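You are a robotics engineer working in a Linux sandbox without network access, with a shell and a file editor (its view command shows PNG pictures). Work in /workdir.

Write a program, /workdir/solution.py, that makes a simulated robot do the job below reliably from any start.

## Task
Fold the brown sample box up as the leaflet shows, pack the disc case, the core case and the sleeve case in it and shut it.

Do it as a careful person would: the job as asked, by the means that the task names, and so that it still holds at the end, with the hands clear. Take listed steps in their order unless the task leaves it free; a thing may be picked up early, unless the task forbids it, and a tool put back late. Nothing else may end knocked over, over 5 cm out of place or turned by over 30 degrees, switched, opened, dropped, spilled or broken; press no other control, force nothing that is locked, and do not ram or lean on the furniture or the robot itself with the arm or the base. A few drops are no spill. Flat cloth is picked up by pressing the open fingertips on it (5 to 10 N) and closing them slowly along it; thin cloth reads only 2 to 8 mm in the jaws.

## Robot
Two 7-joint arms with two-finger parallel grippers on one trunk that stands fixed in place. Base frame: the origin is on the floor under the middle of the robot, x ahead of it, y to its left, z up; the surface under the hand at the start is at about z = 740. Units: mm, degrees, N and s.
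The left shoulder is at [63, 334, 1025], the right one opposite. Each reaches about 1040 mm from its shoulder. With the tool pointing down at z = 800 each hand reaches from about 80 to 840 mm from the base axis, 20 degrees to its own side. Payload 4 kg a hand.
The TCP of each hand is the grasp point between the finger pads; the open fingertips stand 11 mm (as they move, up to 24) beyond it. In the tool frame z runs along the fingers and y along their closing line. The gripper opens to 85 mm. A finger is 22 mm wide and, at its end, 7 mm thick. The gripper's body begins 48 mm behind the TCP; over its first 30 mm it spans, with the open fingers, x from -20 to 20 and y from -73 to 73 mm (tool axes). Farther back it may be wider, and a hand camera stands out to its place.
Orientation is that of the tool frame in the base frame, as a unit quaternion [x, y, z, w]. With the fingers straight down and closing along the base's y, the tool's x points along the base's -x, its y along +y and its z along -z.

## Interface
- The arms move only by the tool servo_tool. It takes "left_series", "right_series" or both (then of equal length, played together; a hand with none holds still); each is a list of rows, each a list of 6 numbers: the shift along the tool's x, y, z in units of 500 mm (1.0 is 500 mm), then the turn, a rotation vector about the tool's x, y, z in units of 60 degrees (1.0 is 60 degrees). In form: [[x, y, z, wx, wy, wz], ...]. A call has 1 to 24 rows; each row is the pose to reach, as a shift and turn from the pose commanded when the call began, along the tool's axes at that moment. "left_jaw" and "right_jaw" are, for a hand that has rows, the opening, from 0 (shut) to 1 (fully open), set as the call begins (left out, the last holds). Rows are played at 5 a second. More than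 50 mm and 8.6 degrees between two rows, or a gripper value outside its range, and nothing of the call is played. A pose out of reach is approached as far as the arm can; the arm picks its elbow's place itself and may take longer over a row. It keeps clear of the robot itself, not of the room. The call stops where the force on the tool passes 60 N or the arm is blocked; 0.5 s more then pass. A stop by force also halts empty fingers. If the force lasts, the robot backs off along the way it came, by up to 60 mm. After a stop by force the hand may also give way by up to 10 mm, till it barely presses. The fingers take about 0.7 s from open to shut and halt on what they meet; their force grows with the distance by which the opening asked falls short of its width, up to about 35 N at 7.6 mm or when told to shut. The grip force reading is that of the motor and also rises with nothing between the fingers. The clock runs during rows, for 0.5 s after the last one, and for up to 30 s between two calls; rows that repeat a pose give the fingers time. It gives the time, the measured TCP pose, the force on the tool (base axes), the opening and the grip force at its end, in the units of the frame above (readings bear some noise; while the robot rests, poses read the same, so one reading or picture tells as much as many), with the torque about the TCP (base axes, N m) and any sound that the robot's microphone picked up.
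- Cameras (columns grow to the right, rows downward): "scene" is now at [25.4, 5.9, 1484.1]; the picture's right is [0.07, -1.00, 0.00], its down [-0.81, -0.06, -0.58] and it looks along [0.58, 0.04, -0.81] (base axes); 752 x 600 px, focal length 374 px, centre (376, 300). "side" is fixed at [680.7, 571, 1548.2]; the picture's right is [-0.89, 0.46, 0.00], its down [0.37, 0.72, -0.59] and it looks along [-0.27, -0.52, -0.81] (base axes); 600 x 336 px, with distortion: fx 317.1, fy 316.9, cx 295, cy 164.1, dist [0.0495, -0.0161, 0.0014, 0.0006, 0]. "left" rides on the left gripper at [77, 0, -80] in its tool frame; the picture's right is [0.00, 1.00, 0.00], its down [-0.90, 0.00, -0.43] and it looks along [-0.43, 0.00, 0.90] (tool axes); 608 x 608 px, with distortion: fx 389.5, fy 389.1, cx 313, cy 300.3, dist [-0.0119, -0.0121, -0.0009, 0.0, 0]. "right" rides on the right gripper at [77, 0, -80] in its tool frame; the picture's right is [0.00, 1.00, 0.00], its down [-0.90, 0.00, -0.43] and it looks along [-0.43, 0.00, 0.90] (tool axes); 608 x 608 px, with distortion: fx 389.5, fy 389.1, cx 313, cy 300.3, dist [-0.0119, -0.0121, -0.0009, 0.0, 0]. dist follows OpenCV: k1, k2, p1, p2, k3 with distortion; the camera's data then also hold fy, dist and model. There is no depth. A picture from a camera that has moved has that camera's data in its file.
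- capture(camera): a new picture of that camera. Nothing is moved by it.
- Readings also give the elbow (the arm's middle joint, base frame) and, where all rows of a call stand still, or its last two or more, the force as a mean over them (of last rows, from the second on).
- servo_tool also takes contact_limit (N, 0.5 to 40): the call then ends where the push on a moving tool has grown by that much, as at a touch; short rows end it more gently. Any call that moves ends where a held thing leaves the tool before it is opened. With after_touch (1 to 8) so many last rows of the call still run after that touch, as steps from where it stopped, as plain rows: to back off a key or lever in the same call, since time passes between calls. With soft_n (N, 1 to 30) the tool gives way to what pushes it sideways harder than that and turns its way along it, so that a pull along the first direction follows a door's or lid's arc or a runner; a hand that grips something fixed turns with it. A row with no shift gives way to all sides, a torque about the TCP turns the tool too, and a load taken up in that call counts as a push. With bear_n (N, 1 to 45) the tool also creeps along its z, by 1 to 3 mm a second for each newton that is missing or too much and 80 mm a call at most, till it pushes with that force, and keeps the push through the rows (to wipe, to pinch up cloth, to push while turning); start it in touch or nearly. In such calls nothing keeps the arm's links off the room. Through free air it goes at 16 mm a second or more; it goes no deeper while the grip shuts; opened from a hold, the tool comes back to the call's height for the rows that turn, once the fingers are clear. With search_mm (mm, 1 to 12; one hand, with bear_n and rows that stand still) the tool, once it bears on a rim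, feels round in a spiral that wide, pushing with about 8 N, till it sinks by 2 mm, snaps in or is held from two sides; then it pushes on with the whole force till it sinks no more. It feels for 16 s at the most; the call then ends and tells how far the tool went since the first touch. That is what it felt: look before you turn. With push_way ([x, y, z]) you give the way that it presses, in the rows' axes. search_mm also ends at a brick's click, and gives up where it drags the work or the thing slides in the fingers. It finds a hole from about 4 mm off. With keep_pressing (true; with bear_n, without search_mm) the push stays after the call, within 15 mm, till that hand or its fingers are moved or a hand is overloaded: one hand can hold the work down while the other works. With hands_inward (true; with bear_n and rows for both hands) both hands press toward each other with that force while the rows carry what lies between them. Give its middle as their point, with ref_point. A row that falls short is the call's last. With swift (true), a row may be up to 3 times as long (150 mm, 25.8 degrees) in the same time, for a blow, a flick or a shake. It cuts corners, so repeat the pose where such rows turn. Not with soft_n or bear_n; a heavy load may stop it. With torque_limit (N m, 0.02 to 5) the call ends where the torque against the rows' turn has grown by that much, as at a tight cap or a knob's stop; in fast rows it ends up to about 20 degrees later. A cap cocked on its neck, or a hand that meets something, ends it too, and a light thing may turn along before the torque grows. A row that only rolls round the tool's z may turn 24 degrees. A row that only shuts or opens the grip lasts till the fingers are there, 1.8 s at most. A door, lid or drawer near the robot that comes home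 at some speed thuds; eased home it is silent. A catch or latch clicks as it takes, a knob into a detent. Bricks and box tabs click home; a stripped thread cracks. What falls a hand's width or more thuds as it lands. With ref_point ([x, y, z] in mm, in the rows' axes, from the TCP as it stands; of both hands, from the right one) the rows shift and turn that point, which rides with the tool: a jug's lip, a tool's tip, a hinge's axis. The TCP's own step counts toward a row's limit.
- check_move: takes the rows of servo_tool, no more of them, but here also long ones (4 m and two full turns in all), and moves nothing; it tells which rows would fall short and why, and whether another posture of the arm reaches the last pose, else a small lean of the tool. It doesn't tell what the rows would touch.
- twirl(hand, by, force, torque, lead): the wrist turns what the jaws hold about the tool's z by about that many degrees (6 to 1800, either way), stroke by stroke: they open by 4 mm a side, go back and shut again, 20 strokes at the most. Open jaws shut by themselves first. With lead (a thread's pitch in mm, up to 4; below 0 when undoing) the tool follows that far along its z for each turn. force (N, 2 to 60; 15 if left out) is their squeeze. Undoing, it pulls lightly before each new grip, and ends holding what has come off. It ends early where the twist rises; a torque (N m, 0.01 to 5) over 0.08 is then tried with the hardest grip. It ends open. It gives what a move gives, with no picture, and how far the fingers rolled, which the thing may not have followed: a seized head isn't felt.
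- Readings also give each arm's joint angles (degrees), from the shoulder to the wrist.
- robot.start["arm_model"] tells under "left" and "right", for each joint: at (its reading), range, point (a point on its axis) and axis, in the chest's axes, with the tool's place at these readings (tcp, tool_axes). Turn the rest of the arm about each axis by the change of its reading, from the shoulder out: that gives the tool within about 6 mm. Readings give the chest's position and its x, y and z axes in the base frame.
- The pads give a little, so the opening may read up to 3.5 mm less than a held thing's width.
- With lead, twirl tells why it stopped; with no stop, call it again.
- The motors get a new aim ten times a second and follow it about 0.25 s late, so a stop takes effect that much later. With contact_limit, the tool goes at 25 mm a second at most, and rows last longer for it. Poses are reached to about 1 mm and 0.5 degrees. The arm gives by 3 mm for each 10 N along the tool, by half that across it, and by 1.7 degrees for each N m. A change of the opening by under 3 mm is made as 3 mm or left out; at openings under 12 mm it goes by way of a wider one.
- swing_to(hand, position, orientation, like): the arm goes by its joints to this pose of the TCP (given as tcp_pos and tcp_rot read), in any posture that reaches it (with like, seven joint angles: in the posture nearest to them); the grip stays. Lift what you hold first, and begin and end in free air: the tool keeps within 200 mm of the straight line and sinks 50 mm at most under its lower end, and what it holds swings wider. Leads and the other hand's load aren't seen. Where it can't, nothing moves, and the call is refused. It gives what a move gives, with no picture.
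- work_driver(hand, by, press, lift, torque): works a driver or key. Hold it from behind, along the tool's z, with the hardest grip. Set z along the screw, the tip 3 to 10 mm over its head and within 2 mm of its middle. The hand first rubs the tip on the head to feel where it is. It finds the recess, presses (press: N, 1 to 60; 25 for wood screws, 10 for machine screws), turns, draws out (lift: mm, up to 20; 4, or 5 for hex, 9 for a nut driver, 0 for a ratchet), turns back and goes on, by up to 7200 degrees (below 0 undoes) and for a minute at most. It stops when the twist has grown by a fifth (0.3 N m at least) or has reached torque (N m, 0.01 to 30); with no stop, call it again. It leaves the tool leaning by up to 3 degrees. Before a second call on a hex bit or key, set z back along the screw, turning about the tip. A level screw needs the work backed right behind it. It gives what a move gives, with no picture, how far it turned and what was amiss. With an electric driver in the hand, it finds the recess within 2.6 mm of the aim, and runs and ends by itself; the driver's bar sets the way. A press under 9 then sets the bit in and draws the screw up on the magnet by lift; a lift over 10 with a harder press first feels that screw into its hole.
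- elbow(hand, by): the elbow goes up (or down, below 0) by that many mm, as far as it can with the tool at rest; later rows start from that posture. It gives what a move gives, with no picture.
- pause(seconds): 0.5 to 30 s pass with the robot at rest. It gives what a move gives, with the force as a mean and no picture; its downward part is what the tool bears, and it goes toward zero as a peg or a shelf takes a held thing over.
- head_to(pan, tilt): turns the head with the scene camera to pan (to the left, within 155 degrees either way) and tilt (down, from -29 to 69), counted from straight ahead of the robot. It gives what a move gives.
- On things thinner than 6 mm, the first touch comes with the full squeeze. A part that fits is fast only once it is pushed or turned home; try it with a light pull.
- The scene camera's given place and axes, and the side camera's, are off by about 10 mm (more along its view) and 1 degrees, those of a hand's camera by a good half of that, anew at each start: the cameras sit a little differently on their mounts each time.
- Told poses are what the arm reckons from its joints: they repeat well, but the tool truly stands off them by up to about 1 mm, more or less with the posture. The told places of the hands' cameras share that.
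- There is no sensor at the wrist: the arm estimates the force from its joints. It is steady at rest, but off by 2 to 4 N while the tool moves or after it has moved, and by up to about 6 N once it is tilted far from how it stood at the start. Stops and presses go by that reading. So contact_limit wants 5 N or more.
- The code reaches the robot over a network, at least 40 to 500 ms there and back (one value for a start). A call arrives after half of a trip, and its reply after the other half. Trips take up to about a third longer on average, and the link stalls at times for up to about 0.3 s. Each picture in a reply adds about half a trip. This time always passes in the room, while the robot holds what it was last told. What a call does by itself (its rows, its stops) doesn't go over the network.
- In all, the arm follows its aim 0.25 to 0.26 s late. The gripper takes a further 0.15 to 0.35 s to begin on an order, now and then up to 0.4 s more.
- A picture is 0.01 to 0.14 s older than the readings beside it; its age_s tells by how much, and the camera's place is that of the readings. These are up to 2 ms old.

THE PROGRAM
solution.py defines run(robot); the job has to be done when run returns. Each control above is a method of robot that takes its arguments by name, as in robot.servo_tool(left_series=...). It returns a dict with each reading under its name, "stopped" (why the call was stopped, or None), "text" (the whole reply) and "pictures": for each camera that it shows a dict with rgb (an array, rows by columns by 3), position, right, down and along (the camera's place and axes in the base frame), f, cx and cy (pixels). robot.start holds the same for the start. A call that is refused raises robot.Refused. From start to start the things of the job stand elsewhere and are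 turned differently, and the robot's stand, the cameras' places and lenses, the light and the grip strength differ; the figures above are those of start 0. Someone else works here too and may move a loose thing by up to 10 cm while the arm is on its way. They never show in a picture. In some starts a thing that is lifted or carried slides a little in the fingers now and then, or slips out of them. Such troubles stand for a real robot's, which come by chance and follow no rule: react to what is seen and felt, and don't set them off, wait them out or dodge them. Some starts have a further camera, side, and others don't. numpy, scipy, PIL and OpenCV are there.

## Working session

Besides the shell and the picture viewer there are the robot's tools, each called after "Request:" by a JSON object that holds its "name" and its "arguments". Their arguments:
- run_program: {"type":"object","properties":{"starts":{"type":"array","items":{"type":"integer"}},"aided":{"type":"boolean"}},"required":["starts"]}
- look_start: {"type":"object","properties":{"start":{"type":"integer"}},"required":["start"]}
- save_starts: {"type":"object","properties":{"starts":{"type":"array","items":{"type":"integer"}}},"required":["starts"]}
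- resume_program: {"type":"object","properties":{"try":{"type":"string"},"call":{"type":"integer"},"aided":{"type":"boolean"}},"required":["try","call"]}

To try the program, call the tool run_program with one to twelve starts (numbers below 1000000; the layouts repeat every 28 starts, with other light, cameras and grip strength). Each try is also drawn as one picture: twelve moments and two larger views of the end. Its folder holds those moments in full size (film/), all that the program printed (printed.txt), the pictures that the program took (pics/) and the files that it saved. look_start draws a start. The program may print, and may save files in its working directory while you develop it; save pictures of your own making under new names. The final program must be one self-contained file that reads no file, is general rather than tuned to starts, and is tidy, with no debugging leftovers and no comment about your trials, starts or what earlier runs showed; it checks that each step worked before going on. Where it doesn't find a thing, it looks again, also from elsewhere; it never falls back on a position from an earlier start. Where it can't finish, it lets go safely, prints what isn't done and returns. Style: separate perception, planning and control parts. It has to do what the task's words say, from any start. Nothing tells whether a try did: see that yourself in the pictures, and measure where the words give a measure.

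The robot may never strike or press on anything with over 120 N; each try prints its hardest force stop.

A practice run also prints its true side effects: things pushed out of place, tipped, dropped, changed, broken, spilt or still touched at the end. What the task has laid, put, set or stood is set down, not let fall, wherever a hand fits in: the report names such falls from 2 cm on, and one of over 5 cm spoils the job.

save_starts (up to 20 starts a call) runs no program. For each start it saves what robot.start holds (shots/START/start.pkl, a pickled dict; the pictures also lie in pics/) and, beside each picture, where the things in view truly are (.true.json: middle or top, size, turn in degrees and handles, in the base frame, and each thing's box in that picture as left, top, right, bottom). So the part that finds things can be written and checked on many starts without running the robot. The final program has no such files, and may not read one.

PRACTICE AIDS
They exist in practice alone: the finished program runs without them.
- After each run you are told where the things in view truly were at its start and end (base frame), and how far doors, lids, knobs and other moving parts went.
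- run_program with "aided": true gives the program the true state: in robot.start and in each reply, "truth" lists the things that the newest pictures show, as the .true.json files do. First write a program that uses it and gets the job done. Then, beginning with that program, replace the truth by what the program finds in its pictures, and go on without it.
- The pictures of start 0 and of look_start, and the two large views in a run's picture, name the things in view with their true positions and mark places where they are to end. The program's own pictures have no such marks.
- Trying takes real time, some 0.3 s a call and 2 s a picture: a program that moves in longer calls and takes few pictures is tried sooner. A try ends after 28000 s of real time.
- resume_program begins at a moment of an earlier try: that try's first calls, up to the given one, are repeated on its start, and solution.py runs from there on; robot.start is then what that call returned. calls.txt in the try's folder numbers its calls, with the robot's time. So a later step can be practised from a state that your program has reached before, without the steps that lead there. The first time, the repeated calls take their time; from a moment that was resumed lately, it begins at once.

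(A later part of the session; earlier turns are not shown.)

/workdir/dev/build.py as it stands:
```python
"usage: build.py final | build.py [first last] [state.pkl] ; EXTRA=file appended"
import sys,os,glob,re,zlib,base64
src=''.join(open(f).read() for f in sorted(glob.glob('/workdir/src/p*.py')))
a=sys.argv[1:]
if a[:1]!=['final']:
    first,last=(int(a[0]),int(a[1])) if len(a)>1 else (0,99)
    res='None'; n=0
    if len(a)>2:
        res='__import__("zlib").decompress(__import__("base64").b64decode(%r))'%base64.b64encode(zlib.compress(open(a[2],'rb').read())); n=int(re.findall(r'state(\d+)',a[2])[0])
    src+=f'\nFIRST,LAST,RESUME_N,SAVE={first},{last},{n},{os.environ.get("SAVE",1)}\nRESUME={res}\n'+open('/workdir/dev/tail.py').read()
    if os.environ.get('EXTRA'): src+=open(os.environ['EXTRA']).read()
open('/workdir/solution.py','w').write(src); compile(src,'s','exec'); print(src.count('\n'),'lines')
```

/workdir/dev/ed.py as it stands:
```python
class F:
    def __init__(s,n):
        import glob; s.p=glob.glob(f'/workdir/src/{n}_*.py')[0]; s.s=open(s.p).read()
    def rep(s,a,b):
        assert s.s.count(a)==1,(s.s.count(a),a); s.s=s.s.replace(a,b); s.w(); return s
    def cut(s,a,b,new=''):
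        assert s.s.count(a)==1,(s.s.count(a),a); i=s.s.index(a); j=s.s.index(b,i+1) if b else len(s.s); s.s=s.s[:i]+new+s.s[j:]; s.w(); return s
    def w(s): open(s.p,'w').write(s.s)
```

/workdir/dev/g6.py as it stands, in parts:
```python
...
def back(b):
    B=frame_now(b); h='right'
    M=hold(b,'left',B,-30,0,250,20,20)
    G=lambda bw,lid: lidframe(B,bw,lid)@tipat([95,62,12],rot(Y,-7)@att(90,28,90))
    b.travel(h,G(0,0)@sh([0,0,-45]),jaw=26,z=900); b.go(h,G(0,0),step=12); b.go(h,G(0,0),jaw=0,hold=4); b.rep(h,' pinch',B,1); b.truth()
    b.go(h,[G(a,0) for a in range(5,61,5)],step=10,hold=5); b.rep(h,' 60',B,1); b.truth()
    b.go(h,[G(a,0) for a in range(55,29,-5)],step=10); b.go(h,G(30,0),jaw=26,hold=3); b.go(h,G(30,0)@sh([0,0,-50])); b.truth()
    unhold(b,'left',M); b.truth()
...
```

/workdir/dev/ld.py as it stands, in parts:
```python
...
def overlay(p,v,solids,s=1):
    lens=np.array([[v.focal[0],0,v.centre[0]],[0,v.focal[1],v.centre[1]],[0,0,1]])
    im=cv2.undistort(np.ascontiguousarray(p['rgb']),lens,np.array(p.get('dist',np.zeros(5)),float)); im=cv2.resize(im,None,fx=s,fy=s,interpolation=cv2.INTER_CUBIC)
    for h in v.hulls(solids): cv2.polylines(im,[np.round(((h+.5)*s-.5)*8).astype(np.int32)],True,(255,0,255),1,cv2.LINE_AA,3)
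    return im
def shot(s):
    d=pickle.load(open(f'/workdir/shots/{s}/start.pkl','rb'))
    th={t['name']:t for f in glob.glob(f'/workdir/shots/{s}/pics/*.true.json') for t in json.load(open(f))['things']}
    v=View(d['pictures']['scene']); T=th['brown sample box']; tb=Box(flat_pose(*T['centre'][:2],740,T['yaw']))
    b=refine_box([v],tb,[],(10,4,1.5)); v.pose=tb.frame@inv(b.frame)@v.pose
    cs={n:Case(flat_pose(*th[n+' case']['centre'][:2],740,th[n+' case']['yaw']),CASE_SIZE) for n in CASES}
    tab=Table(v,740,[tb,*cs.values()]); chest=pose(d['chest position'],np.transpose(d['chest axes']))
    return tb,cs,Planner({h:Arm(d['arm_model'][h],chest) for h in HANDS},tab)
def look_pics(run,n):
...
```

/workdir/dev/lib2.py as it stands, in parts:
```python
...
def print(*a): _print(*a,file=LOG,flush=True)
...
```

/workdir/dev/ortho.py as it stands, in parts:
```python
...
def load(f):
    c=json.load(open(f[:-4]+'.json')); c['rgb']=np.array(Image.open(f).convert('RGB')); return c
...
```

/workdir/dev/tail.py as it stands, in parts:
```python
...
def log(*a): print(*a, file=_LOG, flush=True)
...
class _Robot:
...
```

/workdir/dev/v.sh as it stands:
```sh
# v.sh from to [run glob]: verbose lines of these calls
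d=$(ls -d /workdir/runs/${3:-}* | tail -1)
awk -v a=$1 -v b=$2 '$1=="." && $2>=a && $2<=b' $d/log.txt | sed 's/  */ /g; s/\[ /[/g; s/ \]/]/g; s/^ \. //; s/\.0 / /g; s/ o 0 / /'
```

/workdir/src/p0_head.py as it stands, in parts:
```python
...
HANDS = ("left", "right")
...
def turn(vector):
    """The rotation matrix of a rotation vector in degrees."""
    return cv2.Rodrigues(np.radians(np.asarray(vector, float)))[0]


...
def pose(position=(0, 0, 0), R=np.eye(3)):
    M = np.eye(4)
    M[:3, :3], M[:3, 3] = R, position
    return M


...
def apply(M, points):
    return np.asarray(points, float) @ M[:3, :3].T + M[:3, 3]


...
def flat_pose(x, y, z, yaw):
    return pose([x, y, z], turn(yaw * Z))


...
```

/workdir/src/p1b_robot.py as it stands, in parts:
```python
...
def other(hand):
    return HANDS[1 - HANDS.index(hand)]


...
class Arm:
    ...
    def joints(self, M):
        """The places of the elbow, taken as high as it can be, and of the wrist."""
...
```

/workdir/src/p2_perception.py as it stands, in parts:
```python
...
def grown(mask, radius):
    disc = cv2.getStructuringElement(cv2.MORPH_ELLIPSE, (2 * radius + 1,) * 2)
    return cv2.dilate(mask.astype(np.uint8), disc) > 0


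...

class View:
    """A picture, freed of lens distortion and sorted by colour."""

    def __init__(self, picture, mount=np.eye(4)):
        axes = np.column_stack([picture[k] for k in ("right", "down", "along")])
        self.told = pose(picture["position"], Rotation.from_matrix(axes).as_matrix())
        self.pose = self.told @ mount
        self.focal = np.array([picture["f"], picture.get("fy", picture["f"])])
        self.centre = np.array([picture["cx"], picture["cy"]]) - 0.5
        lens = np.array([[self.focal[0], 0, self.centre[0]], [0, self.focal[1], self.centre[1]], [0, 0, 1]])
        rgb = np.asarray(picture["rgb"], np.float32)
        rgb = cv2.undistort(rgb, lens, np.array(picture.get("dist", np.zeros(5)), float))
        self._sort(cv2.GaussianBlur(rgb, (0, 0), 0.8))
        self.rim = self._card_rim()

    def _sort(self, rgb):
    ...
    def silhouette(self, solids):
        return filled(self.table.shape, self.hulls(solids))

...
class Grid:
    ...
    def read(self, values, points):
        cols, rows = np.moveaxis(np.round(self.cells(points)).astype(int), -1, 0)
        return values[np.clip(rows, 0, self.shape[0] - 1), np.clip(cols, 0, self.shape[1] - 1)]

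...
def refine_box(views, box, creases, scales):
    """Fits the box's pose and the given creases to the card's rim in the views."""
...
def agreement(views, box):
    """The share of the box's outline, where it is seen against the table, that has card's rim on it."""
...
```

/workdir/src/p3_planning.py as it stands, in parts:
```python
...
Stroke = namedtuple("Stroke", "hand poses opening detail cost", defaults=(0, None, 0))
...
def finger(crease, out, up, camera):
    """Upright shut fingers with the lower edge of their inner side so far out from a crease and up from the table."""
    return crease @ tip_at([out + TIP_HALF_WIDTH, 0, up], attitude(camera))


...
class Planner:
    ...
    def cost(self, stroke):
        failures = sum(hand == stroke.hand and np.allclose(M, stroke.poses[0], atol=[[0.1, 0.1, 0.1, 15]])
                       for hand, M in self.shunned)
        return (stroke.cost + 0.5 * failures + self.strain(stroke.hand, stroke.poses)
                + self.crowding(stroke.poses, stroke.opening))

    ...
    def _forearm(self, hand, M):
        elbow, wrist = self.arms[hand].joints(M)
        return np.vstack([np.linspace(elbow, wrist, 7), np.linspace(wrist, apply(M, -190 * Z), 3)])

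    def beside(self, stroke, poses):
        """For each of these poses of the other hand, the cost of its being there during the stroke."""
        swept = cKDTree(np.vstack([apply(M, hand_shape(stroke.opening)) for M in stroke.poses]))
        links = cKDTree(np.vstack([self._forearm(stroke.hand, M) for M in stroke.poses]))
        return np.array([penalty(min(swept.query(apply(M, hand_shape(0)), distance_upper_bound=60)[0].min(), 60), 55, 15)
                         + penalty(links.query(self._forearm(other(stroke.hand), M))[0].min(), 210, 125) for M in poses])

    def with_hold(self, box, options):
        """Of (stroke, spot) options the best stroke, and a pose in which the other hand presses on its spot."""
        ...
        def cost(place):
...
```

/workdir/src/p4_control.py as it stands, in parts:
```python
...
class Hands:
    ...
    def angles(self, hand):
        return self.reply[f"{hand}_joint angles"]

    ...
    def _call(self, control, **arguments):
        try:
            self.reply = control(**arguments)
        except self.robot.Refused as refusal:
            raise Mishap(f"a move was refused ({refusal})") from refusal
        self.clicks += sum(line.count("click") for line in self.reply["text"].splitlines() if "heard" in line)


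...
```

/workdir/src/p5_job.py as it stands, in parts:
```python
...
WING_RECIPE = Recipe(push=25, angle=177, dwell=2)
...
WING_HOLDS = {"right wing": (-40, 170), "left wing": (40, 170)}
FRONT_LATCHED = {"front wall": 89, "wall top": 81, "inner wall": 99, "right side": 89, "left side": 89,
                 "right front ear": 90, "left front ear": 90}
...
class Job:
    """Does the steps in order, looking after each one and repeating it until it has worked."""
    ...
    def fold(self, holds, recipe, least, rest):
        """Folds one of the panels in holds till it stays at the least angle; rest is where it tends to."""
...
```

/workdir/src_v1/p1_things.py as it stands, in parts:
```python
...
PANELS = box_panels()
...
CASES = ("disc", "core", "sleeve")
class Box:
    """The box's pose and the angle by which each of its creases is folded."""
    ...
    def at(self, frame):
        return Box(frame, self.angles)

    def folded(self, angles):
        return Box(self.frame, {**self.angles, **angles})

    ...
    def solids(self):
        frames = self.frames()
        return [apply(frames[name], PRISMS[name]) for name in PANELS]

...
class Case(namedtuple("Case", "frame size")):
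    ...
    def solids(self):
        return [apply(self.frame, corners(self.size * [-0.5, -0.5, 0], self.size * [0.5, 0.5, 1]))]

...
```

```bash
cd /workdir; cat > dev/t15.py <<'E'
exec(open('/workdir/dev/ld.py').read())
from multiprocessing import Pool
def one(s):
    d=pickle.load(open(f'/workdir/shots/{s}/start.pkl','rb')); out=[]
    th={t['name']:t for f in glob.glob(f'/workdir/shots/{s}/pics/*.true.json') for t in json.load(open(f))['things']}
    T=th['brown sample box']; tb=Box(flat_pose(*T['centre'][:2],740,T['yaw']))
    for cam in ('left','right','scene'):
        p=d['pictures'][cam]; v=View(p); sil=v.silhouette(tb.solids()); sil[340:,220:400]&=cam=='scene'; sil[430:]&=cam=='scene'
        if sil.sum()<4000: continue
        inner=~grown(~sil,14); ring=grown(sil,40)&~grown(sil,16); ring[340:]&=cam=='scene'
        if inner.sum()<500: continue
        raw=np.asarray(p['rgb'],float); b=refine_box([v],tb,[],(10,4,1.5))
        out.append((s,cam,v.card[inner].mean(),v.table[ring].mean(),agreement([v],b),np.median(raw[inner],0),np.median(raw[ring],0)))
    return out
R=[r for o in Pool(8).map(one,sorted(map(int,os.listdir('/workdir/shots')))) for r in o]
print(len(R))
for key,name in ((lambda r:r[2],'card'),(lambda r:r[3],'table'),(lambda r:r[4],'agree'),(lambda r:-r[5].sum(),'bright'),(lambda r:r[5].sum(),'dark')):
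    print(name)
    for r in sorted(R,key=key)[:int(sys.argv[1])]: print('  ',r[0],r[1],'%.2f %.2f %.2f'%r[2:5],r[5],r[6])
E
python3 dev/t15.py 6
```

```text
203
card
   124 left 0.49 0.81 0.90 [254. 237. 173.] [120. 150. 145.]
   7 left 0.58 1.00 0.49 [254. 225. 162.] [119. 154. 144.]
   137 left 0.60 0.98 0.35 [254. 225. 168.] [129. 161. 159.]
   18 left 0.76 0.82 0.93 [255. 224. 150.] [122. 145. 128.]
   119 right 0.91 0.92 1.00 [231. 192. 137.] [ 97. 124. 114.]
   3 right 0.94 1.00 0.81 [254. 224. 158.] [115. 151. 139.]
table
   120 scene 1.00 0.44 0.97 [214. 176. 125.] [ 80. 107.  95.]
   124 scene 1.00 0.46 0.95 [237. 201. 144.] [103. 115. 107.]
   8 scene 1.00 0.46 1.00 [227. 191. 130.] [ 80. 107.  93.]
   18 scene 1.00 0.48 1.00 [232. 190. 128.] [ 94. 109.  98.]
   100 scene 1.00 0.49 0.98 [227. 187. 131.] [ 95. 102.  95.]
   113 scene 1.00 0.50 1.00 [192. 152. 109.] [68. 86. 78.]
agree
   15 scene 1.00 0.75 0.27 [209. 163. 111.] [ 93. 115.  99.]
   137 left 0.60 0.98 0.35 [254. 225. 168.] [129. 161. 159.]
   7 left 0.58 1.00 0.49 [254. 225. 162.] [119. 154. 144.]
   120 left 0.98 0.58 0.50 [236. 196. 138.] [112. 127. 117.]
   104 scene 1.00 0.54 0.58 [211. 167. 115.] [ 87. 104.  93.]
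   15 left 1.00 0.79 0.61 [211. 168. 112.] [ 96. 120. 106.]
bright
   124 left 0.49 0.81 0.90 [254. 237. 173.] [120. 150. 145.]
   137 left 0.60 0.98 0.35 [254. 225. 168.] [129. 161. 159.]
   7 left 0.58 1.00 0.49 [254. 225. 162.] [119. 154. 144.]
   3 right 0.94 1.00 0.81 [254. 224. 158.] [115. 151. 139.]
   18 left 0.76 0.82 0.93 [255. 224. 150.] [122. 145. 128.]
   120 right 0.98 1.00 0.89 [253. 215. 156.] [113. 141. 132.]
dark
   118 right 0.98 1.00 0.75 [151. 125.  96.] [64. 87. 84.]
   133 scene 1.00 0.68 0.75 [164. 138. 101.] [73. 98. 90.]
   127 right 1.00 1.00 0.93 [182. 141.  97.] [83. 99. 89.]
   17 right 1.00 1.00 1.00 [176. 143. 102.] [71. 92. 85.]
   131 scene 1.00 0.72 1.00 [181. 141. 103.] [76. 96. 87.]
   133 left 1.00 1.00 1.00 [177. 146. 107.] [ 75. 103.  97.]
```

```bash
cd /workdir; python3 - <<'E'
exec(open('/workdir/dev/ed.py').read())
p=F('p2')
p.rep('''        self._sort(cv2.GaussianBlur(rgb, (0, 0), 0.8))
''','''        self._sort(unclipped(cv2.GaussianBlur(rgb, (0, 0), 0.8)))
''')
p.rep('''class View:
''','''def unclipped(rgb):
    """The picture with the red that overexposed card has lost put back."""
    r, g, b = np.moveaxis(rgb, 2, 0)
    return np.dstack([np.where(r > 248, np.maximum(r, g + 0.8 * (g - b)), r), g, b])


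class View:
''')
E
python3 dev/t15.py 5 | sed -n '2,7p;14,19p'
cat > dev/t16.py <<'E'
exec(open('/workdir/dev/ld.py').read())
ims=[]
for a in sys.argv[1:]:
    s,cam=a.split(':'); p=pickle.load(open(f'/workdir/shots/{s}/start.pkl','rb'))['pictures'][cam]; v=View(p)
    im=overlay(p,v,[]); c=np.zeros_like(im); c[v.table]=(0,90,0); c[v.card]=(200,150,80); c[v.white]=255
    for n,col in zip(CASES,((0,0,255),(255,0,0),(0,255,0))): c[v.cases[n]]=col
    c[tuple(np.round(v.rim).astype(int).T[::-1])]=(0,255,255)
    ims.append(cv2.resize(np.vstack([im[:450],c[:450]]),(400,600),interpolation=cv2.INTER_AREA))
cv2.imwrite('/workdir/pics/m.png',np.hstack(ims)[...,::-1])
E
python3 dev/t16.py 120:left 15:left 124:left 118:right
```

```text
card
   119 right 0.91 0.92 1.00 [231. 192. 137.] [ 97. 124. 114.]
   7 left 0.93 1.00 0.67 [254. 225. 162.] [119. 154. 144.]
   132 scene 0.95 0.62 1.00 [203. 165. 108.] [ 88. 110.  95.]
   119 scene 0.96 0.63 0.93 [194. 160. 113.] [72. 95. 87.]
   3 left 0.96 0.99 0.70 [235. 190. 128.] [114. 134. 119.]
agree
   15 scene 1.00 0.75 0.27 [209. 163. 111.] [ 93. 115.  99.]
   120 left 0.98 0.58 0.50 [236. 196. 138.] [112. 127. 117.]
   104 scene 1.00 0.54 0.58 [211. 167. 115.] [ 87. 104.  93.]
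   10 right 1.00 1.00 0.60 [253. 211. 157.] [119. 149. 145.]
   15 left 1.00 0.79 0.61 [211. 168. 112.] [ 96. 120. 106.]
```

View /workdir/pics/m.png

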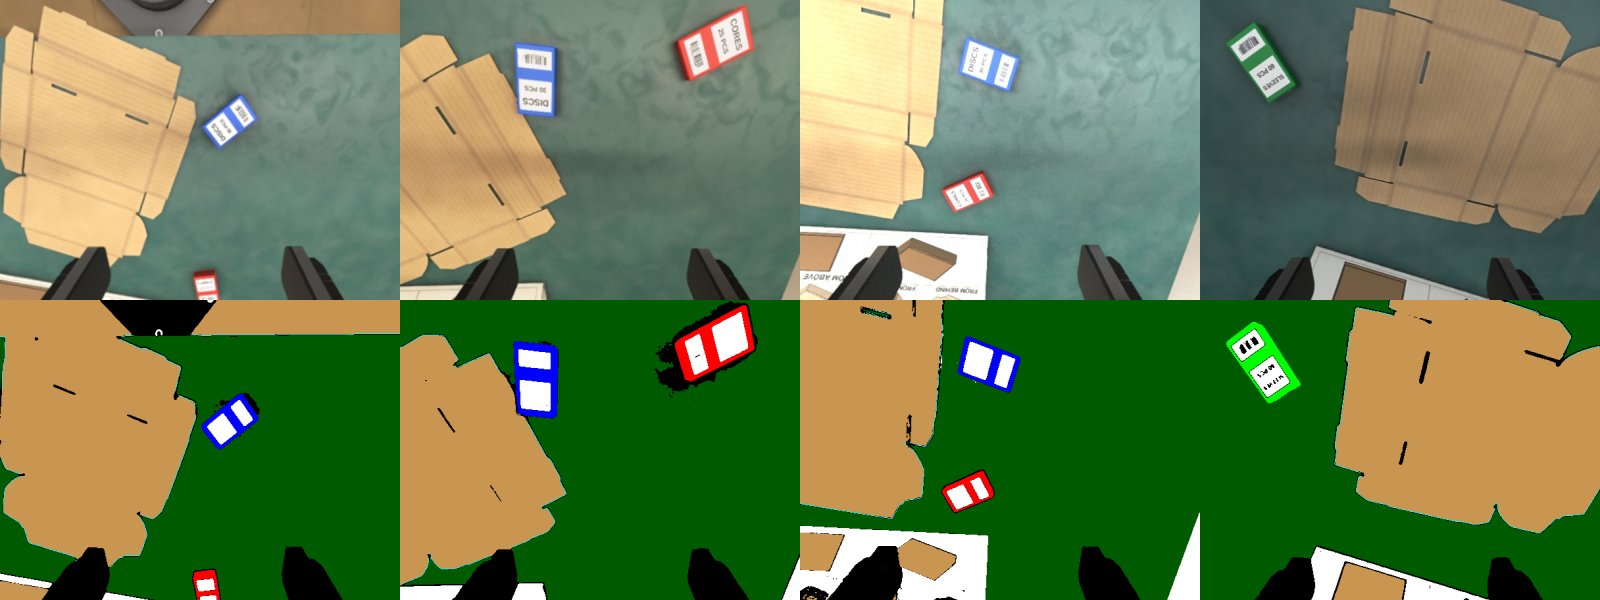

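```bash
cd /workdir; cat > dev/t14.py <<'E'
exec(open('/workdir/dev/ld.py').read())
for n in (13,153,169,182):
    ps,vs,st=look_pics('051_start10',n); print(n,[round(agreement([v],st['box']),2) for v in vs],end=' ')
E
python3 dev/t14.py; echo; bash dev/v.sh 147 161 051_start14 | cut -c1-130; bash dev/v.sh 150 160 051_start13 | cut -c1-130 | head -0; bash dev/v.sh 163 174 051_start13 | cut -c1-130;  bash dev/v.sh 99 101 051_start12 | cut -c1-130
```

```text
13 [np.float64(0.99), np.float64(0.92)] 153 [np.float64(0.65), np.float64(0.99)] 169 [np.float64(0.66), np.float64(0.93)] 182 [np.float64(0.71), np.float64(0.98)] 
147 358 travel/approach l tip [147.2 169.3 63.8] e [0.7 -0.6 -1.] F [1 2 -1] q [77 40 20 95 -16 48 130]
147 358 travel/approach r tip [-46. 177.4 67.7] e [0.7 0.7 -0.4] F [-1 -2 2] q [41 56 55 90 -58 89 -15]
148 359 travel/approach l tip [147.6 169. 19.2] e [1. -0.9 -0.8] F [1 2 -1] q [76 44 18 97 -18 42 131]
148 359 travel/approach r tip [-45.7 177.5 24.2] e [0.9 0.8 -0.2] F [0 -2 1] q [40 60 53 91 -62 86 -12]
149 361.3 press/fold_panel r tip [-39.8 169.9 7.3] e [-14.1 2. 23.5] F [-14 4 44] q [40 61 52 93 -63 82 -11]
150 363 _lift_edge/fold_panel l tip [145.7 169. -0.4] e [-1. 0.3 3.6] F [1 0 6] q [74 46 16 97 -18 40 132]
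151 365.1 _lift_edge/fold_panel l tip [141.1 169.7 -0.2] e [20.3 0. -1.1] F [28 -1 3] q [73 46 16 96 -18 40 132]
152 366.6 _lift_edge/fold_panel l tip [138.4 169.7 13.1] e [19.6 1. -0.6] F [27 1 4] q [73 45 16 96 -17 42 132]
153 369.5 _lift_edge/fold_panel l tip [146.6 169.9 25.6] e [-0. -0.2 -0.2] F [0 2 -1] q [72 43 12 96 -12 42 126]
154 371 press/fold_panel r tip [-39.8 169.8 7.6] e [-3.1 -0.4 11.6] F [-1 1 24] q [41 62 53 92 -63 84 -11]
155 376.7 _sweep/fold_panel l tip [86. 169.7 5.4] e [-0.9 0.8 4.8] F [3 1 7] q [82 53 42 91 -42 52 155]
157 381.9 _sweep/fold_panel l tip [132. 170.5 41.4] e [-2.4 0.4 -16.2] F [1 2 -2] q [88 48 43 95 -39 54 150]
159 384.3 _sweep/fold_panel l tip [132. 169.6 41.1] e [-2.4 -0.5 -16.5] F [1 2 0] q [79 44 27 95 -25 48 139]
159 384.3 _sweep/fold_panel r tip [-39.8 169.8 7.6] e [-3.1 -0.4 11.6] F [-1 1 23] q [41 62 52 92 -63 84 -11]
161 386.5 _sweep/fold_panel l tip [132. 169.5 41.1] e [-2.4 -0.6 -16.5] F [1 2 0] q [74 42 18 94 -17 46 132]
161 386.5 _sweep/fold_panel r tip [-39.8 169.7 7.6] e [-3.2 -0.4 11.6] F [1 0 23] q [40 62 52 92 -63 84 -11]
163 373.6 travel/approach l tip [146.1 170.3 63.7] e [-0.6 0.5 -0.9] F [-2 2 0] q [41 46 -33 88 29 55 97]
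163 373.6 travel/approach r tip [-47.2 176.8 67.1] e [-0.5 0.3 -0.8] F [1 0 1] q [14 50 8 78 -30 73 -39]
164 374.7 travel/approach l tip [145.6 169.6 18.8] e [-1.1 -0.2 -1.2] F [1 1 -2] q [42 50 -31 90 32 49 95]
164 374.7 travel/approach r tip [-47.5 176.8 24.6] e [-0.8 0.2 0.2] F [1 -1 1] q [14 54 9 79 -32 68 -36]
165 377.1 press/fold_panel r tip [-40.5 169.4 7.1] e [-16.4 -2.8 25.4] F [-13 -2 42] q [15 55 8 81 -32 65 -35]
166 378.8 _lift_edge/fold_panel l tip [145.5 169.1 -0.2] e [-0.4 0.7 4.] F [1 0 7] q [42 52 -30 91 33 46 94]
167 380.6 _lift_edge/fold_panel l tip [139.7 169.7 -0.1] e [17.7 2.6 1.3] F [24 -2 6] q [42 52 -30 90 33 47 95]
168 382.3 _lift_edge/fold_panel l tip [138.4 169.6 8.9] e [19.8 3.6 -1.9] F [26 2 0] q [41 52 -31 89 32 49 96]
169 384.6 _lift_edge/fold_panel l tip [146.6 170.2 26.4] e [-0. 0.1 0.4] F [-1 2 0] q [41 49 -32 91 32 49 95]
170 386 press/fold_panel r tip [-40.4 169.4 7.4] e [-3.9 -2.8 12.4] F [-1 0 25] q [15 55 8 81 -32 66 -36]
171 390.5 _sweep/fold_panel l tip [84.8 169.9 5.3] e [-1.3 1.2 4.7] F [-1 -1 6] q [37 54 -31 84 33 51 101]
173 395.8 _sweep/fold_panel l tip [134.8 169.6 58.8] e [0.5 -0.5 1.] F [-1 0 -1] q [40 47 -33 88 29 53 98]
174 397.2 leave/fold_panel r tip [-46.2 176. 24.2] e [0.4 -0.7 -0.2] F [1 -1 1] q [15 54 8 79 -31 68 -36]
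99 213.9 fold_ear/action l tip [78.3 -88. 65.7] e [-0.1 -0.8 0.6] F [1 -1 -2] q [23 24 -17 129 23 26 31]
100 215.3 leave/fold_ear r tip [-6.8 42.1 23.] e [-0.1 0.4 0.3] F [0 1 -1] q [12 53 -25 88 -9 50 23]
101 219.7 travel/approach l tip [-27.6 -80.5 85.9] e [107.3 4.4 20.8] F [1 1 2] q [14 29 -21 113 23 35 52]
101 219.7 travel/approach r tip [-39.4 44.7 84.4] e [-53.8 3.5 62.9] F [-1 3 -3] q [7 41 -36 102 10 32 52]
```

```bash
cd /workdir; cat > dev/t17.py <<'E'
exec(open('/workdir/dev/ld.py').read())
b,cs,P=shot(14)
def fk(arm,q):
    M,pts=np.eye(4),[]
    for point,axis,zero,a in zip(arm.points,arm.axes,arm.readings,q):
        pts.append(apply(M,point)); R=turn(M[:3,:3]@axis*(a-zero)); M=pose(pts[-1]-R@pts[-1],R)@M
    return np.array(pts+[apply(M,arm.tcp)])
for ql,qr in (([79,44,27,95,-25,48,139],[41,62,52,92,-63,84,-11]),([82,53,42,91,-42,52,155],[41,62,53,92,-63,84,-11]),([40,47,-33,88,29,53,98],[15,55,8,81,-32,66,-36])):
    L,R=fk(P.arms['left'],ql),fk(P.arms['right'],qr)
    print('L',L[[1,3,5,7]].round().astype(int).tolist()); print('R',R[[1,3,5,7]].round().astype(int).tolist())
    seg=lambda A:[np.linspace(A[i],A[j],20) for i,j in ((1,3),(3,5),(5,7))]
    print([[round(cKDTree(a).query(c)[0].min()) for c in seg(R)] for a in seg(L)])
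for x in (410,421,430,465):
  g=flat_pose(x,55,740,180); bb=b.at(g).folded({**FRONT_LATCHED,'right back ear':82,'left back ear':82})
  for name,spot in [('right wing',(-40,170)),('flap',(0,125))]:
    o=[]
    for hand,camera in itertools.product(HANDS,(0,180)):
        crease,width=bb.crease(name),PANELS[name].width
        poses=[finger(crease,out,0,camera) for out in (width+6,0,-0.8*width)]
        st,h=P.with_hold(bb,[(Stroke(hand,poses,0,(name,camera)),spot)])
        links=cKDTree(np.vstack([P._forearm(hand,M) for M in poses])); d=links.query(P._forearm(other(hand),h))[0].min()
        o.append('%s%d %.1f,%.1f,%.1f d%.0f'%(hand[0],camera,P.cost(st),P.cost(Stroke(other(hand),[h])),P.beside(st,[h])[0],d))
    print(x,name,' | '.join(o))
E
python3 dev/t17.py
```

```text
L [[65, 331, 1025], [122, 42, 1326], [291, -112, 1110], [289, -108, 801]]
R [[64, -334, 1025], [347, -90, 1218], [570, -219, 1038], [463, -118, 766]]
[[282, 283, 594], [66, 111, 300], [74, 120, 177]]
L [[65, 331, 1025], [114, -4, 1275], [337, -113, 1081], [341, -115, 772]]
R [[64, -334, 1025], [347, -90, 1218], [571, -223, 1041], [467, -124, 767]]
[[242, 255, 558], [73, 110, 250], [111, 114, 126]]
L [[63, 334, 1025], [298, 139, 1314], [327, -115, 1132], [325, -121, 822]]
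R [[61, -335, 1025], [395, -246, 1265], [614, -225, 1041], [510, -122, 768]]
[[400, 400, 554], [170, 191, 317], [170, 191, 193]]
410 right wing l0 0.1,0.0,0.0 d206 | l180 0.0,0.0,0.9 d182 | r0 0.6,0.0,0.0 d206 | r180 0.0,0.7,0.9 d179
410 flap l0 0.0,0.0,10.3 d95 | l180 0.7,0.0,10.1 d95 | r0 0.1,0.2,2.1 d177 | r180 0.0,0.0,5.1 d177
421 right wing l0 0.2,0.0,0.0 d206 | l180 0.0,0.0,0.9 d176 | r0 0.6,0.0,0.0 d206 | r180 0.0,1.0,0.9 d176
421 flap l0 0.0,0.0,10.7 d92 | l180 0.7,0.0,10.5 d92 | r0 0.1,0.2,2.1 d177 | r180 0.0,0.0,5.1 d177
430 right wing l0 0.2,0.0,0.0 d206 | l180 0.0,0.0,1.0 d171 | r0 0.6,0.0,0.0 d206 | r180 0.0,0.0,2.1 d206
430 flap l0 0.0,0.0,11.1 d89 | l180 0.7,0.0,10.9 d89 | r0 0.1,0.2,2.1 d177 | r180 0.0,0.0,5.1 d177
465 right wing l0 0.2,0.0,0.0 d198 | l180 0.0,0.2,1.2 d152 | r0 0.7,0.0,0.0 d206 | r180 0.0,0.0,2.1 d206
465 flap l0 0.2,0.0,13.1 d76 | l180 0.8,0.0,12.9 d76 | r0 0.1,0.1,2.1 d177 | r180 0.0,0.0,5.1 d177
```

```bash
cd /workdir; for s in 14 13 17; do echo $s; grep "travel/withdraw" runs/051_start$s/log.txt | sed 's/ *\. \([0-9]*\) .* \([lr]\) tip.* q \[\(.*\)\]/\1 \2 \3/' | awk '$1>100 && $1<200 {printf "%s%s:%s,%s  ",$1,$2,$3,$5}'; echo; done; bash dev/v.sh 124 146 051_start14 | cut -c1-140 | sed 's/ e \[[^]]*\]//'
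```

```text
14
107l:46,36  107r:48,37  121l:47,36  121r:48,37  144l:51,43  144r:68,71  170l:82,40  170r:44,59  173l:67,68  173r:36,20  188l:71,64  188r:35,18  189l:67,68  189r:35,18  
13
108l:17,-2  108r:8,-16  123l:15,-4  123r:9,-14  137l:15,-3  137r:10,-14  160l:24,9  160r:24,7  175l:23,6  175r:24,8  176l:22,8  176r:24,7  191l:24,4  191r:25,8  192l:23,8  192r:25,8  
17
109l:41,29  109r:46,33  132l:44,33  132r:67,70  159l:70,76  159r:21,0  174l:76,74  174r:22,1  175l:71,76  175r:22,1  188l:72,77  188r:21,0  
124 302.5 travel/approach l tip [-34.5 -109.1 54.3] F [2 2 0] o 36 q [42 37 28 107 -25 43 0]
124 302.5 travel/approach r tip [48.8 51.2 24.3] F [-3 -1 0] q [9 43 -36 128 -41 -11 100]
125 304.6 press/close_front r tip [45.3 43.2 7.4] F [3 1 28] q [9 47 -37 128 -39 -15 99]
126 305.9 _raise_front/close_front l tip [-34.2 -110. 18.8] F [1 0 -1] o 36 q [39 40 25 108 -27 37 3]
127 308.2 grip/_raise_front l tip [-33.9 -111.3 19.4] F [1 -2 0] o 2.8 q [39 40 26 108 -27 37 3]
128 312.5 _raise_front/close_front l tip [-34.6 -66.4 65.] F [1 -4 -1] o 2.8 q [62 48 40 90 -12 60 -23]
129 313.8 _raise_front/close_front l tip [-34.6 -88.6 55.9] F [0 0 -2] o 2.8 q [56 43 37 99 -17 51 -14]
130 316.1 grip/_raise_front l tip [-34.4 -88.6 56.1] F [2 1 -1] o 38 q [56 43 37 99 -17 51 -14]
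131 317.1 _raise_front/close_front l tip [-34.5 -81. 90.] F [2 1 -1] o 38 q [57 40 38 96 -15 56 -16]
132 321.6 close_front/action l tip [-46.9 -70.1 42.7] F [0 0 -2] o 25.6 q [-12 53 -4 111 -69 55 70]
133 325.9 close_front/action l tip [-46.9 -50.4 31.1] F [8 -3 30] o 28.8 q [48 43 32 101 -31 45 -1]
134 327.9 close_front/action l tip [-47.2 -54.5 27.3] F [9 0 34] o 20.4 q [47 43 31 102 -32 44 0]
135 329.3 close_front/action l tip [-47.7 -55.9 23.] F [6 -4 26] o 18 q [47 44 31 102 -32 43 0]
136 330.8 leave/close_front r tip [48. 51.3 24.] F [-1 -2 -1] q [8 43 -36 128 -39 -11 99]
137 333.9 _seat_tabs/close_front r tip [70.2 -54.4 61.9] F [0 0 -1] q [89 44 40 97 -22 40 47]
138 336 _seat_tabs/close_front l tip [-48.9 -58.2 11.1] F [0 -1 5] o 12 q [47 45 31 102 -32 42 0]
139 339 press/_seat_tabs r tip [70.5 -53.4 44.9] F [0 0 3] q [88 46 39 99 -24 36 48]
140 340.7 press/_seat_tabs l tip [-47.4 -56.7 8.8] F [1 2 -2] o 10 q [46 45 30 102 -32 42 1]
140 340.7 press/_seat_tabs r tip [70.5 -54.4 43.7] F [-2 3 40] q [88 46 38 98 -23 37 48]
141 343.2 _seat_tabs/close_front r tip [69. 14.7 68.8] F [0 -2 0] q [86 38 40 109 -21 32 52]
142 344.9 _seat_tabs/close_front l tip [-47.7 -59.1 10.7] F [2 2 -1] o 44.8 q [47 45 30 102 -32 42 1]
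143 346.3 _seat_tabs/close_front l tip [-47.3 -58.7 75.2] F [0 2 -1] o 44.8 q [49 38 34 100 -27 50 -3]
144 349.8 travel/withdraw l tip [-14.4 -142.1 231.] F [1 2 -2] q [51 19 43 98 -14 68 -5]
144 349.8 travel/withdraw r tip [-16.3 236.9 230.6] F [1 -1 0] q [68 28 71 98 -28 74 9]
```

```bash
cd /workdir; cat > dev/e8.py <<'E'

def run(robot):
    job = Job(_Robot(robot)); h = job.hands
    for hand in HANDS:
        log(hand, 'ideal', h.arms[hand].joints(h.pose(hand))[0], 'is', h.reply[hand+'_elbow'], h.angles(hand))
        for i in range(2):
            h._call(h.robot.elbow, hand=hand, by=200); log(h.reply['time'], h.reply[hand+'_elbow'], h.angles(hand), [l for l in h.reply['text'].split('\n') if not l.startswith(('left_','right_','chest','head','time','truth'))])
    job.fold({'right wing': WING_HOLDS['right wing']}, WING_RECIPE, 88, 96)
E
EXTRA=dev/e8.py python3 dev/build.py 0 0 runs/051_start14/state146.pkl
```

```text
1855 lines
```

Request:
{"name": "resume_program", "arguments": {"try": "051_start14", "call": 146, "aided": true}}

```text
start 14: the program ran to its end; ended at 393 s after 20 calls; force stops 0; side effects: none; picture: runs/054_start14/film.png
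truly, at the start (base frame, mm): brown sample box middle [521.0, 19.0, 741.0], turned 33.0 degrees; disc case middle [362.0, 279.0, 750.0], turned -28.0 degrees; brown sample box inside top [520.0, 20.0, 743.0], turned 33.0 degrees; core case middle [514.0, 343.0, 750.0], turned -85.0 degrees; sleeve case middle [299.0, -123.0, 750.0], turned 10.0 degrees; brown sample box left front ear middle [465.0, -118.0, 741.0], turned to -0.0 degrees (shut 90.0, open 0.0); brown sample box inner wall middle [592.0, -89.0, 741.0], turned to 0.0 degrees (shut 90.0, open 0.0); brown sample box wall top middle [579.0, -70.0, 741.0], turned to -0.0 degrees (shut 90.0, open 0.0); brown sample box front wall middle [566.0, -50.0, 741.0], turned to -0.0 degrees (shut 90.0, open 0.0); brown sample box left side middle [419.0, -48.0, 741.0], turned to 0.0 degrees (shut 90.0, open 0.0); brown sample box right lid wing middle [527.0, 216.0, 741.0], turned to 0.0 degrees (shut 90.0, open 0.0); brown sample box lid flap middle [394.0, 213.0, 741.0], turned to 0.0 degrees (shut 90.0, open 0.0); brown sample box right front ear middle [669.0, 16.0, 741.0], turned to -0.0 degrees (shut 90.0, open 0.0); brown sample box left back ear middle [375.0, 21.0, 741.0], turned to 0.0 degrees (shut 90.0, open 0.0); brown sample box lid middle [434.0, 152.0, 741.0], turned to -0.0 degrees (shut 90.0, open 0.0); brown sample box back wall middle [476.0, 88.0, 741.0], turned to -0.0 degrees (shut 90.0, open 0.0)
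truly, at the end (base frame, mm): brown sample box middle [421.0, 56.0, 742.0], turned 180.0 degrees; disc case middle [366.0, 320.0, 750.0], turned -28.0 degrees; brown sample box inside top [421.0, 54.0, 743.0], turned 180.0 degrees; core case middle [514.0, 343.0, 750.0], turned -85.0 degrees; sleeve case middle [296.0, -215.0, 750.0], turned -7.0 degrees; brown sample box wall top middle [422.0, 114.0, 783.0], turned to 88.2 degrees (shut 90.0, open 0.0); brown sample box front wall middle [422.0, 117.0, 762.0], turned to 89.3 degrees (shut 90.0, open 0.0); brown sample box inner wall middle [422.0, 110.0, 763.0], turned to 90.8 degrees (shut 90.0, open 0.0); brown sample box lid flap middle [420.0, -176.0, 742.0], turned to 0.4 degrees (shut 90.0, open 0.0); brown sample box left front ear middle [498.0, 114.0, 762.0], turned to 89.5 degrees (shut 90.0, open 0.0); brown sample box right front ear middle [345.0, 114.0, 762.0], turned to 89.5 degrees (shut 90.0, open 0.0); brown sample box lid middle [421.0, -104.0, 741.0], turned to 0.1 degrees (shut 90.0, open 0.0); brown sample box right lid wing middle [326.0, -106.0, 756.0], turned to 97.8 degrees (shut 90.0, open 0.0); brown sample box left lid wing middle [533.0, -107.0, 742.0], turned to 0.5 degrees (shut 90.0, open 0.0); brown sample box left side middle [523.0, 55.0, 762.0], turned to 89.0 degrees (shut 90.0, open 0.0); brown sample box right side middle [319.0, 56.0, 762.0], turned to 89.0 degrees (shut 90.0, open 0.0)
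truly, parts that move: brown sample box left front ear turns from 90 (shut) to 0 (open) degrees: -0 at the start, -22.1 to 156.6 on the way, 89.5 at the end; brown sample box inner wall turns from 90 (shut) to 0 (open) degrees: 0 at the start, 0 to 136.5 on the way, 90.8 at the end; brown sample box wall top turns from 90 (shut) to 0 (open) degrees: -0 at the start, -0 to 90 on the way, 88.2 at the end; brown sample box front wall turns from 90 (shut) to 0 (open) degrees: -0 at the start, -0.1 to 90.8 on the way, 89.3 at the end; brown sample box left side turns from 90 (shut) to 0 (open) degrees: 0 at the start, 0 to 143.8 on the way, 89 at the end; brown sample box right lid wing turns from 90 (shut) to 0 (open) degrees: 0 at the start, 0 to 172 on the way, 97.8 at the end; brown sample box lid flap turns from 90 (shut) to 0 (open) degrees: 0 at the start, 0 to 0.4 on the way, 0.4 at the end; brown sample box right front ear turns from 90 (shut) to 0 (open) degrees: -0 at the start, -24.1 to 157.8 on the way, 89.5 at the end
```

```bash
cd /workdir; cat $(ls -d runs/* | tail -1)/log.txt | sed 's/  */ /g; s/ e \[[^]]*\]//' | cut -c1-220
```

```text
left ideal [ 171.5 291.6 1429. ] is [153.8, 225.9, 1422.1] [50.6, 18.8, 42.6, 98.2, -13.7, 68.3, -4.8]
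!147 run/<module> left OOR: row 1
352.0 [161.9, 259.0, 1427.1] [37.6, 16.7, 24.6, 97.8, -7.6, 67.1, -11.4] ['left hand out of reach, approached as far as the arm can: row 1']
!148 run/<module> left OOR: row 1
353.0 [161.9, 259.0, 1427.1] [37.6, 16.7, 24.6, 97.8, -7.6, 67.1, -11.3] ['left hand out of reach, approached as far as the arm can: row 1']
right ideal [ 175.5 -285.4 1427.3] is [146.0, -143.0, 1392.1] [67.9, 28.4, 70.7, 97.5, -27.8, 74.0, 8.9]
!149 run/<module> right OOR: row 1
354.8 [154.9, -213.0, 1417.9] [53.9, 20.3, 45.4, 97.0, -15.3, 68.9, -4.4] ['right hand out of reach, approached as far as the arm can: row 1']
!150 run/<module> right OOR: row 1
356.2 [162.0, -241.9, 1424.0] [43.4, 18.1, 30.3, 96.7, -9.7, 67.6, -10.3] ['right hand out of reach, approached as far as the arm can: row 1']
>l:RW
 . 151 362.1 travel/approach l tip [147.2 169.1 63.9] F [1 2 0] o 0.0 q [ 50 42 -23 94 20 49 100]
 . 151 362.1 travel/approach r tip [-45.8 176.7 67.8] F [-1 -1 2] o 0.0 q [ 26 47 26 89 -42 74 -28]
 . 152 363.2 travel/approach l tip [147.4 169.2 19.6] F [ 2 1 -2] o 0.0 q [ 52 45 -20 95 21 43 98]
 . 152 363.2 travel/approach r tip [-46. 176.5 24.5] F [0 0 0] o 0.0 q [ 25 52 25 90 -44 69 -25]
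 . 153 365.5 press/fold_panel r tip [-40. 171. 7.4] F [-14 2 44] o 0.0 q [ 26 52 24 92 -46 66 -23]
 . 154 367.2 _lift_edge/fold_panel l tip [146.1 169.2 -0.4] F [2 1 7] o 0.0 q [ 52 48 -19 96 22 40 98]
 . 155 369.1 _lift_edge/fold_panel l tip [140.8 169.4 -0.4] F [25 0 6] o 0.0 q [ 51 48 -20 95 22 41 99]
 . 156 370.8 _lift_edge/fold_panel l tip [139.2 169.2 9.7] F [27 1 1] o 0.0 q [ 51 47 -20 94 22 43 100]
 . 157 373.1 _lift_edge/fold_panel l tip [146.7 170. 25.4] F [ 1 2 -1] o 0.0 q [ 52 45 -20 96 21 43 98]
 . 158 374.6 press/fold_panel r tip [-40. 170.9 7.7] F [-1 0 24] o 0.0 q [ 26 53 24 92 -45 67 -23]
 . 159 379.1 _sweep/fold_panel l tip [ 86.2 170.3 5.2] F [ 4 -1 7] o 0.0 q [ 47 49 -19 90 22 44 104]
 . 161 384.4 _sweep/fold_panel l tip [134.4 170.1 57.9] F [ 1 1 -1] o 0.0 q [ 50 42 -22 93 20 48 100]
 . 162 385.9 leave/fold_panel r tip [-47.3 177.6 24.8] F [-1 -1 0] o 0.0 q [ 25 51 25 90 -44 69 -24]
 . 163 391.4 travel/withdraw l tip [ -8.3 -128.8 224. ] F [ 2 3 -2] o 0.0 q [ 36 15 19 100 -6 65 -8]
 . 163 391.4 travel/withdraw r tip [-16.5 236.2 224.3] F [-1 -1 -1] o 0.0 q [ 42 17 28 99 -10 66 -12]
 . 164 392.5 travel/withdraw l tip [ -15.3 -142.6 230.8] F [ 1 2 -1] o 0.0 q [ 37 15 23 99 -7 66 -12]
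 . 164 392.5 travel/withdraw r tip [-15.5 238.6 230.9] F [-1 -2 -2] o 0.0 q [ 43 16 28 99 -8 66 -12]
L166 box[421 55]180 RW99 d[364 320] c[513 343] s[ 283 -256] sE43
```

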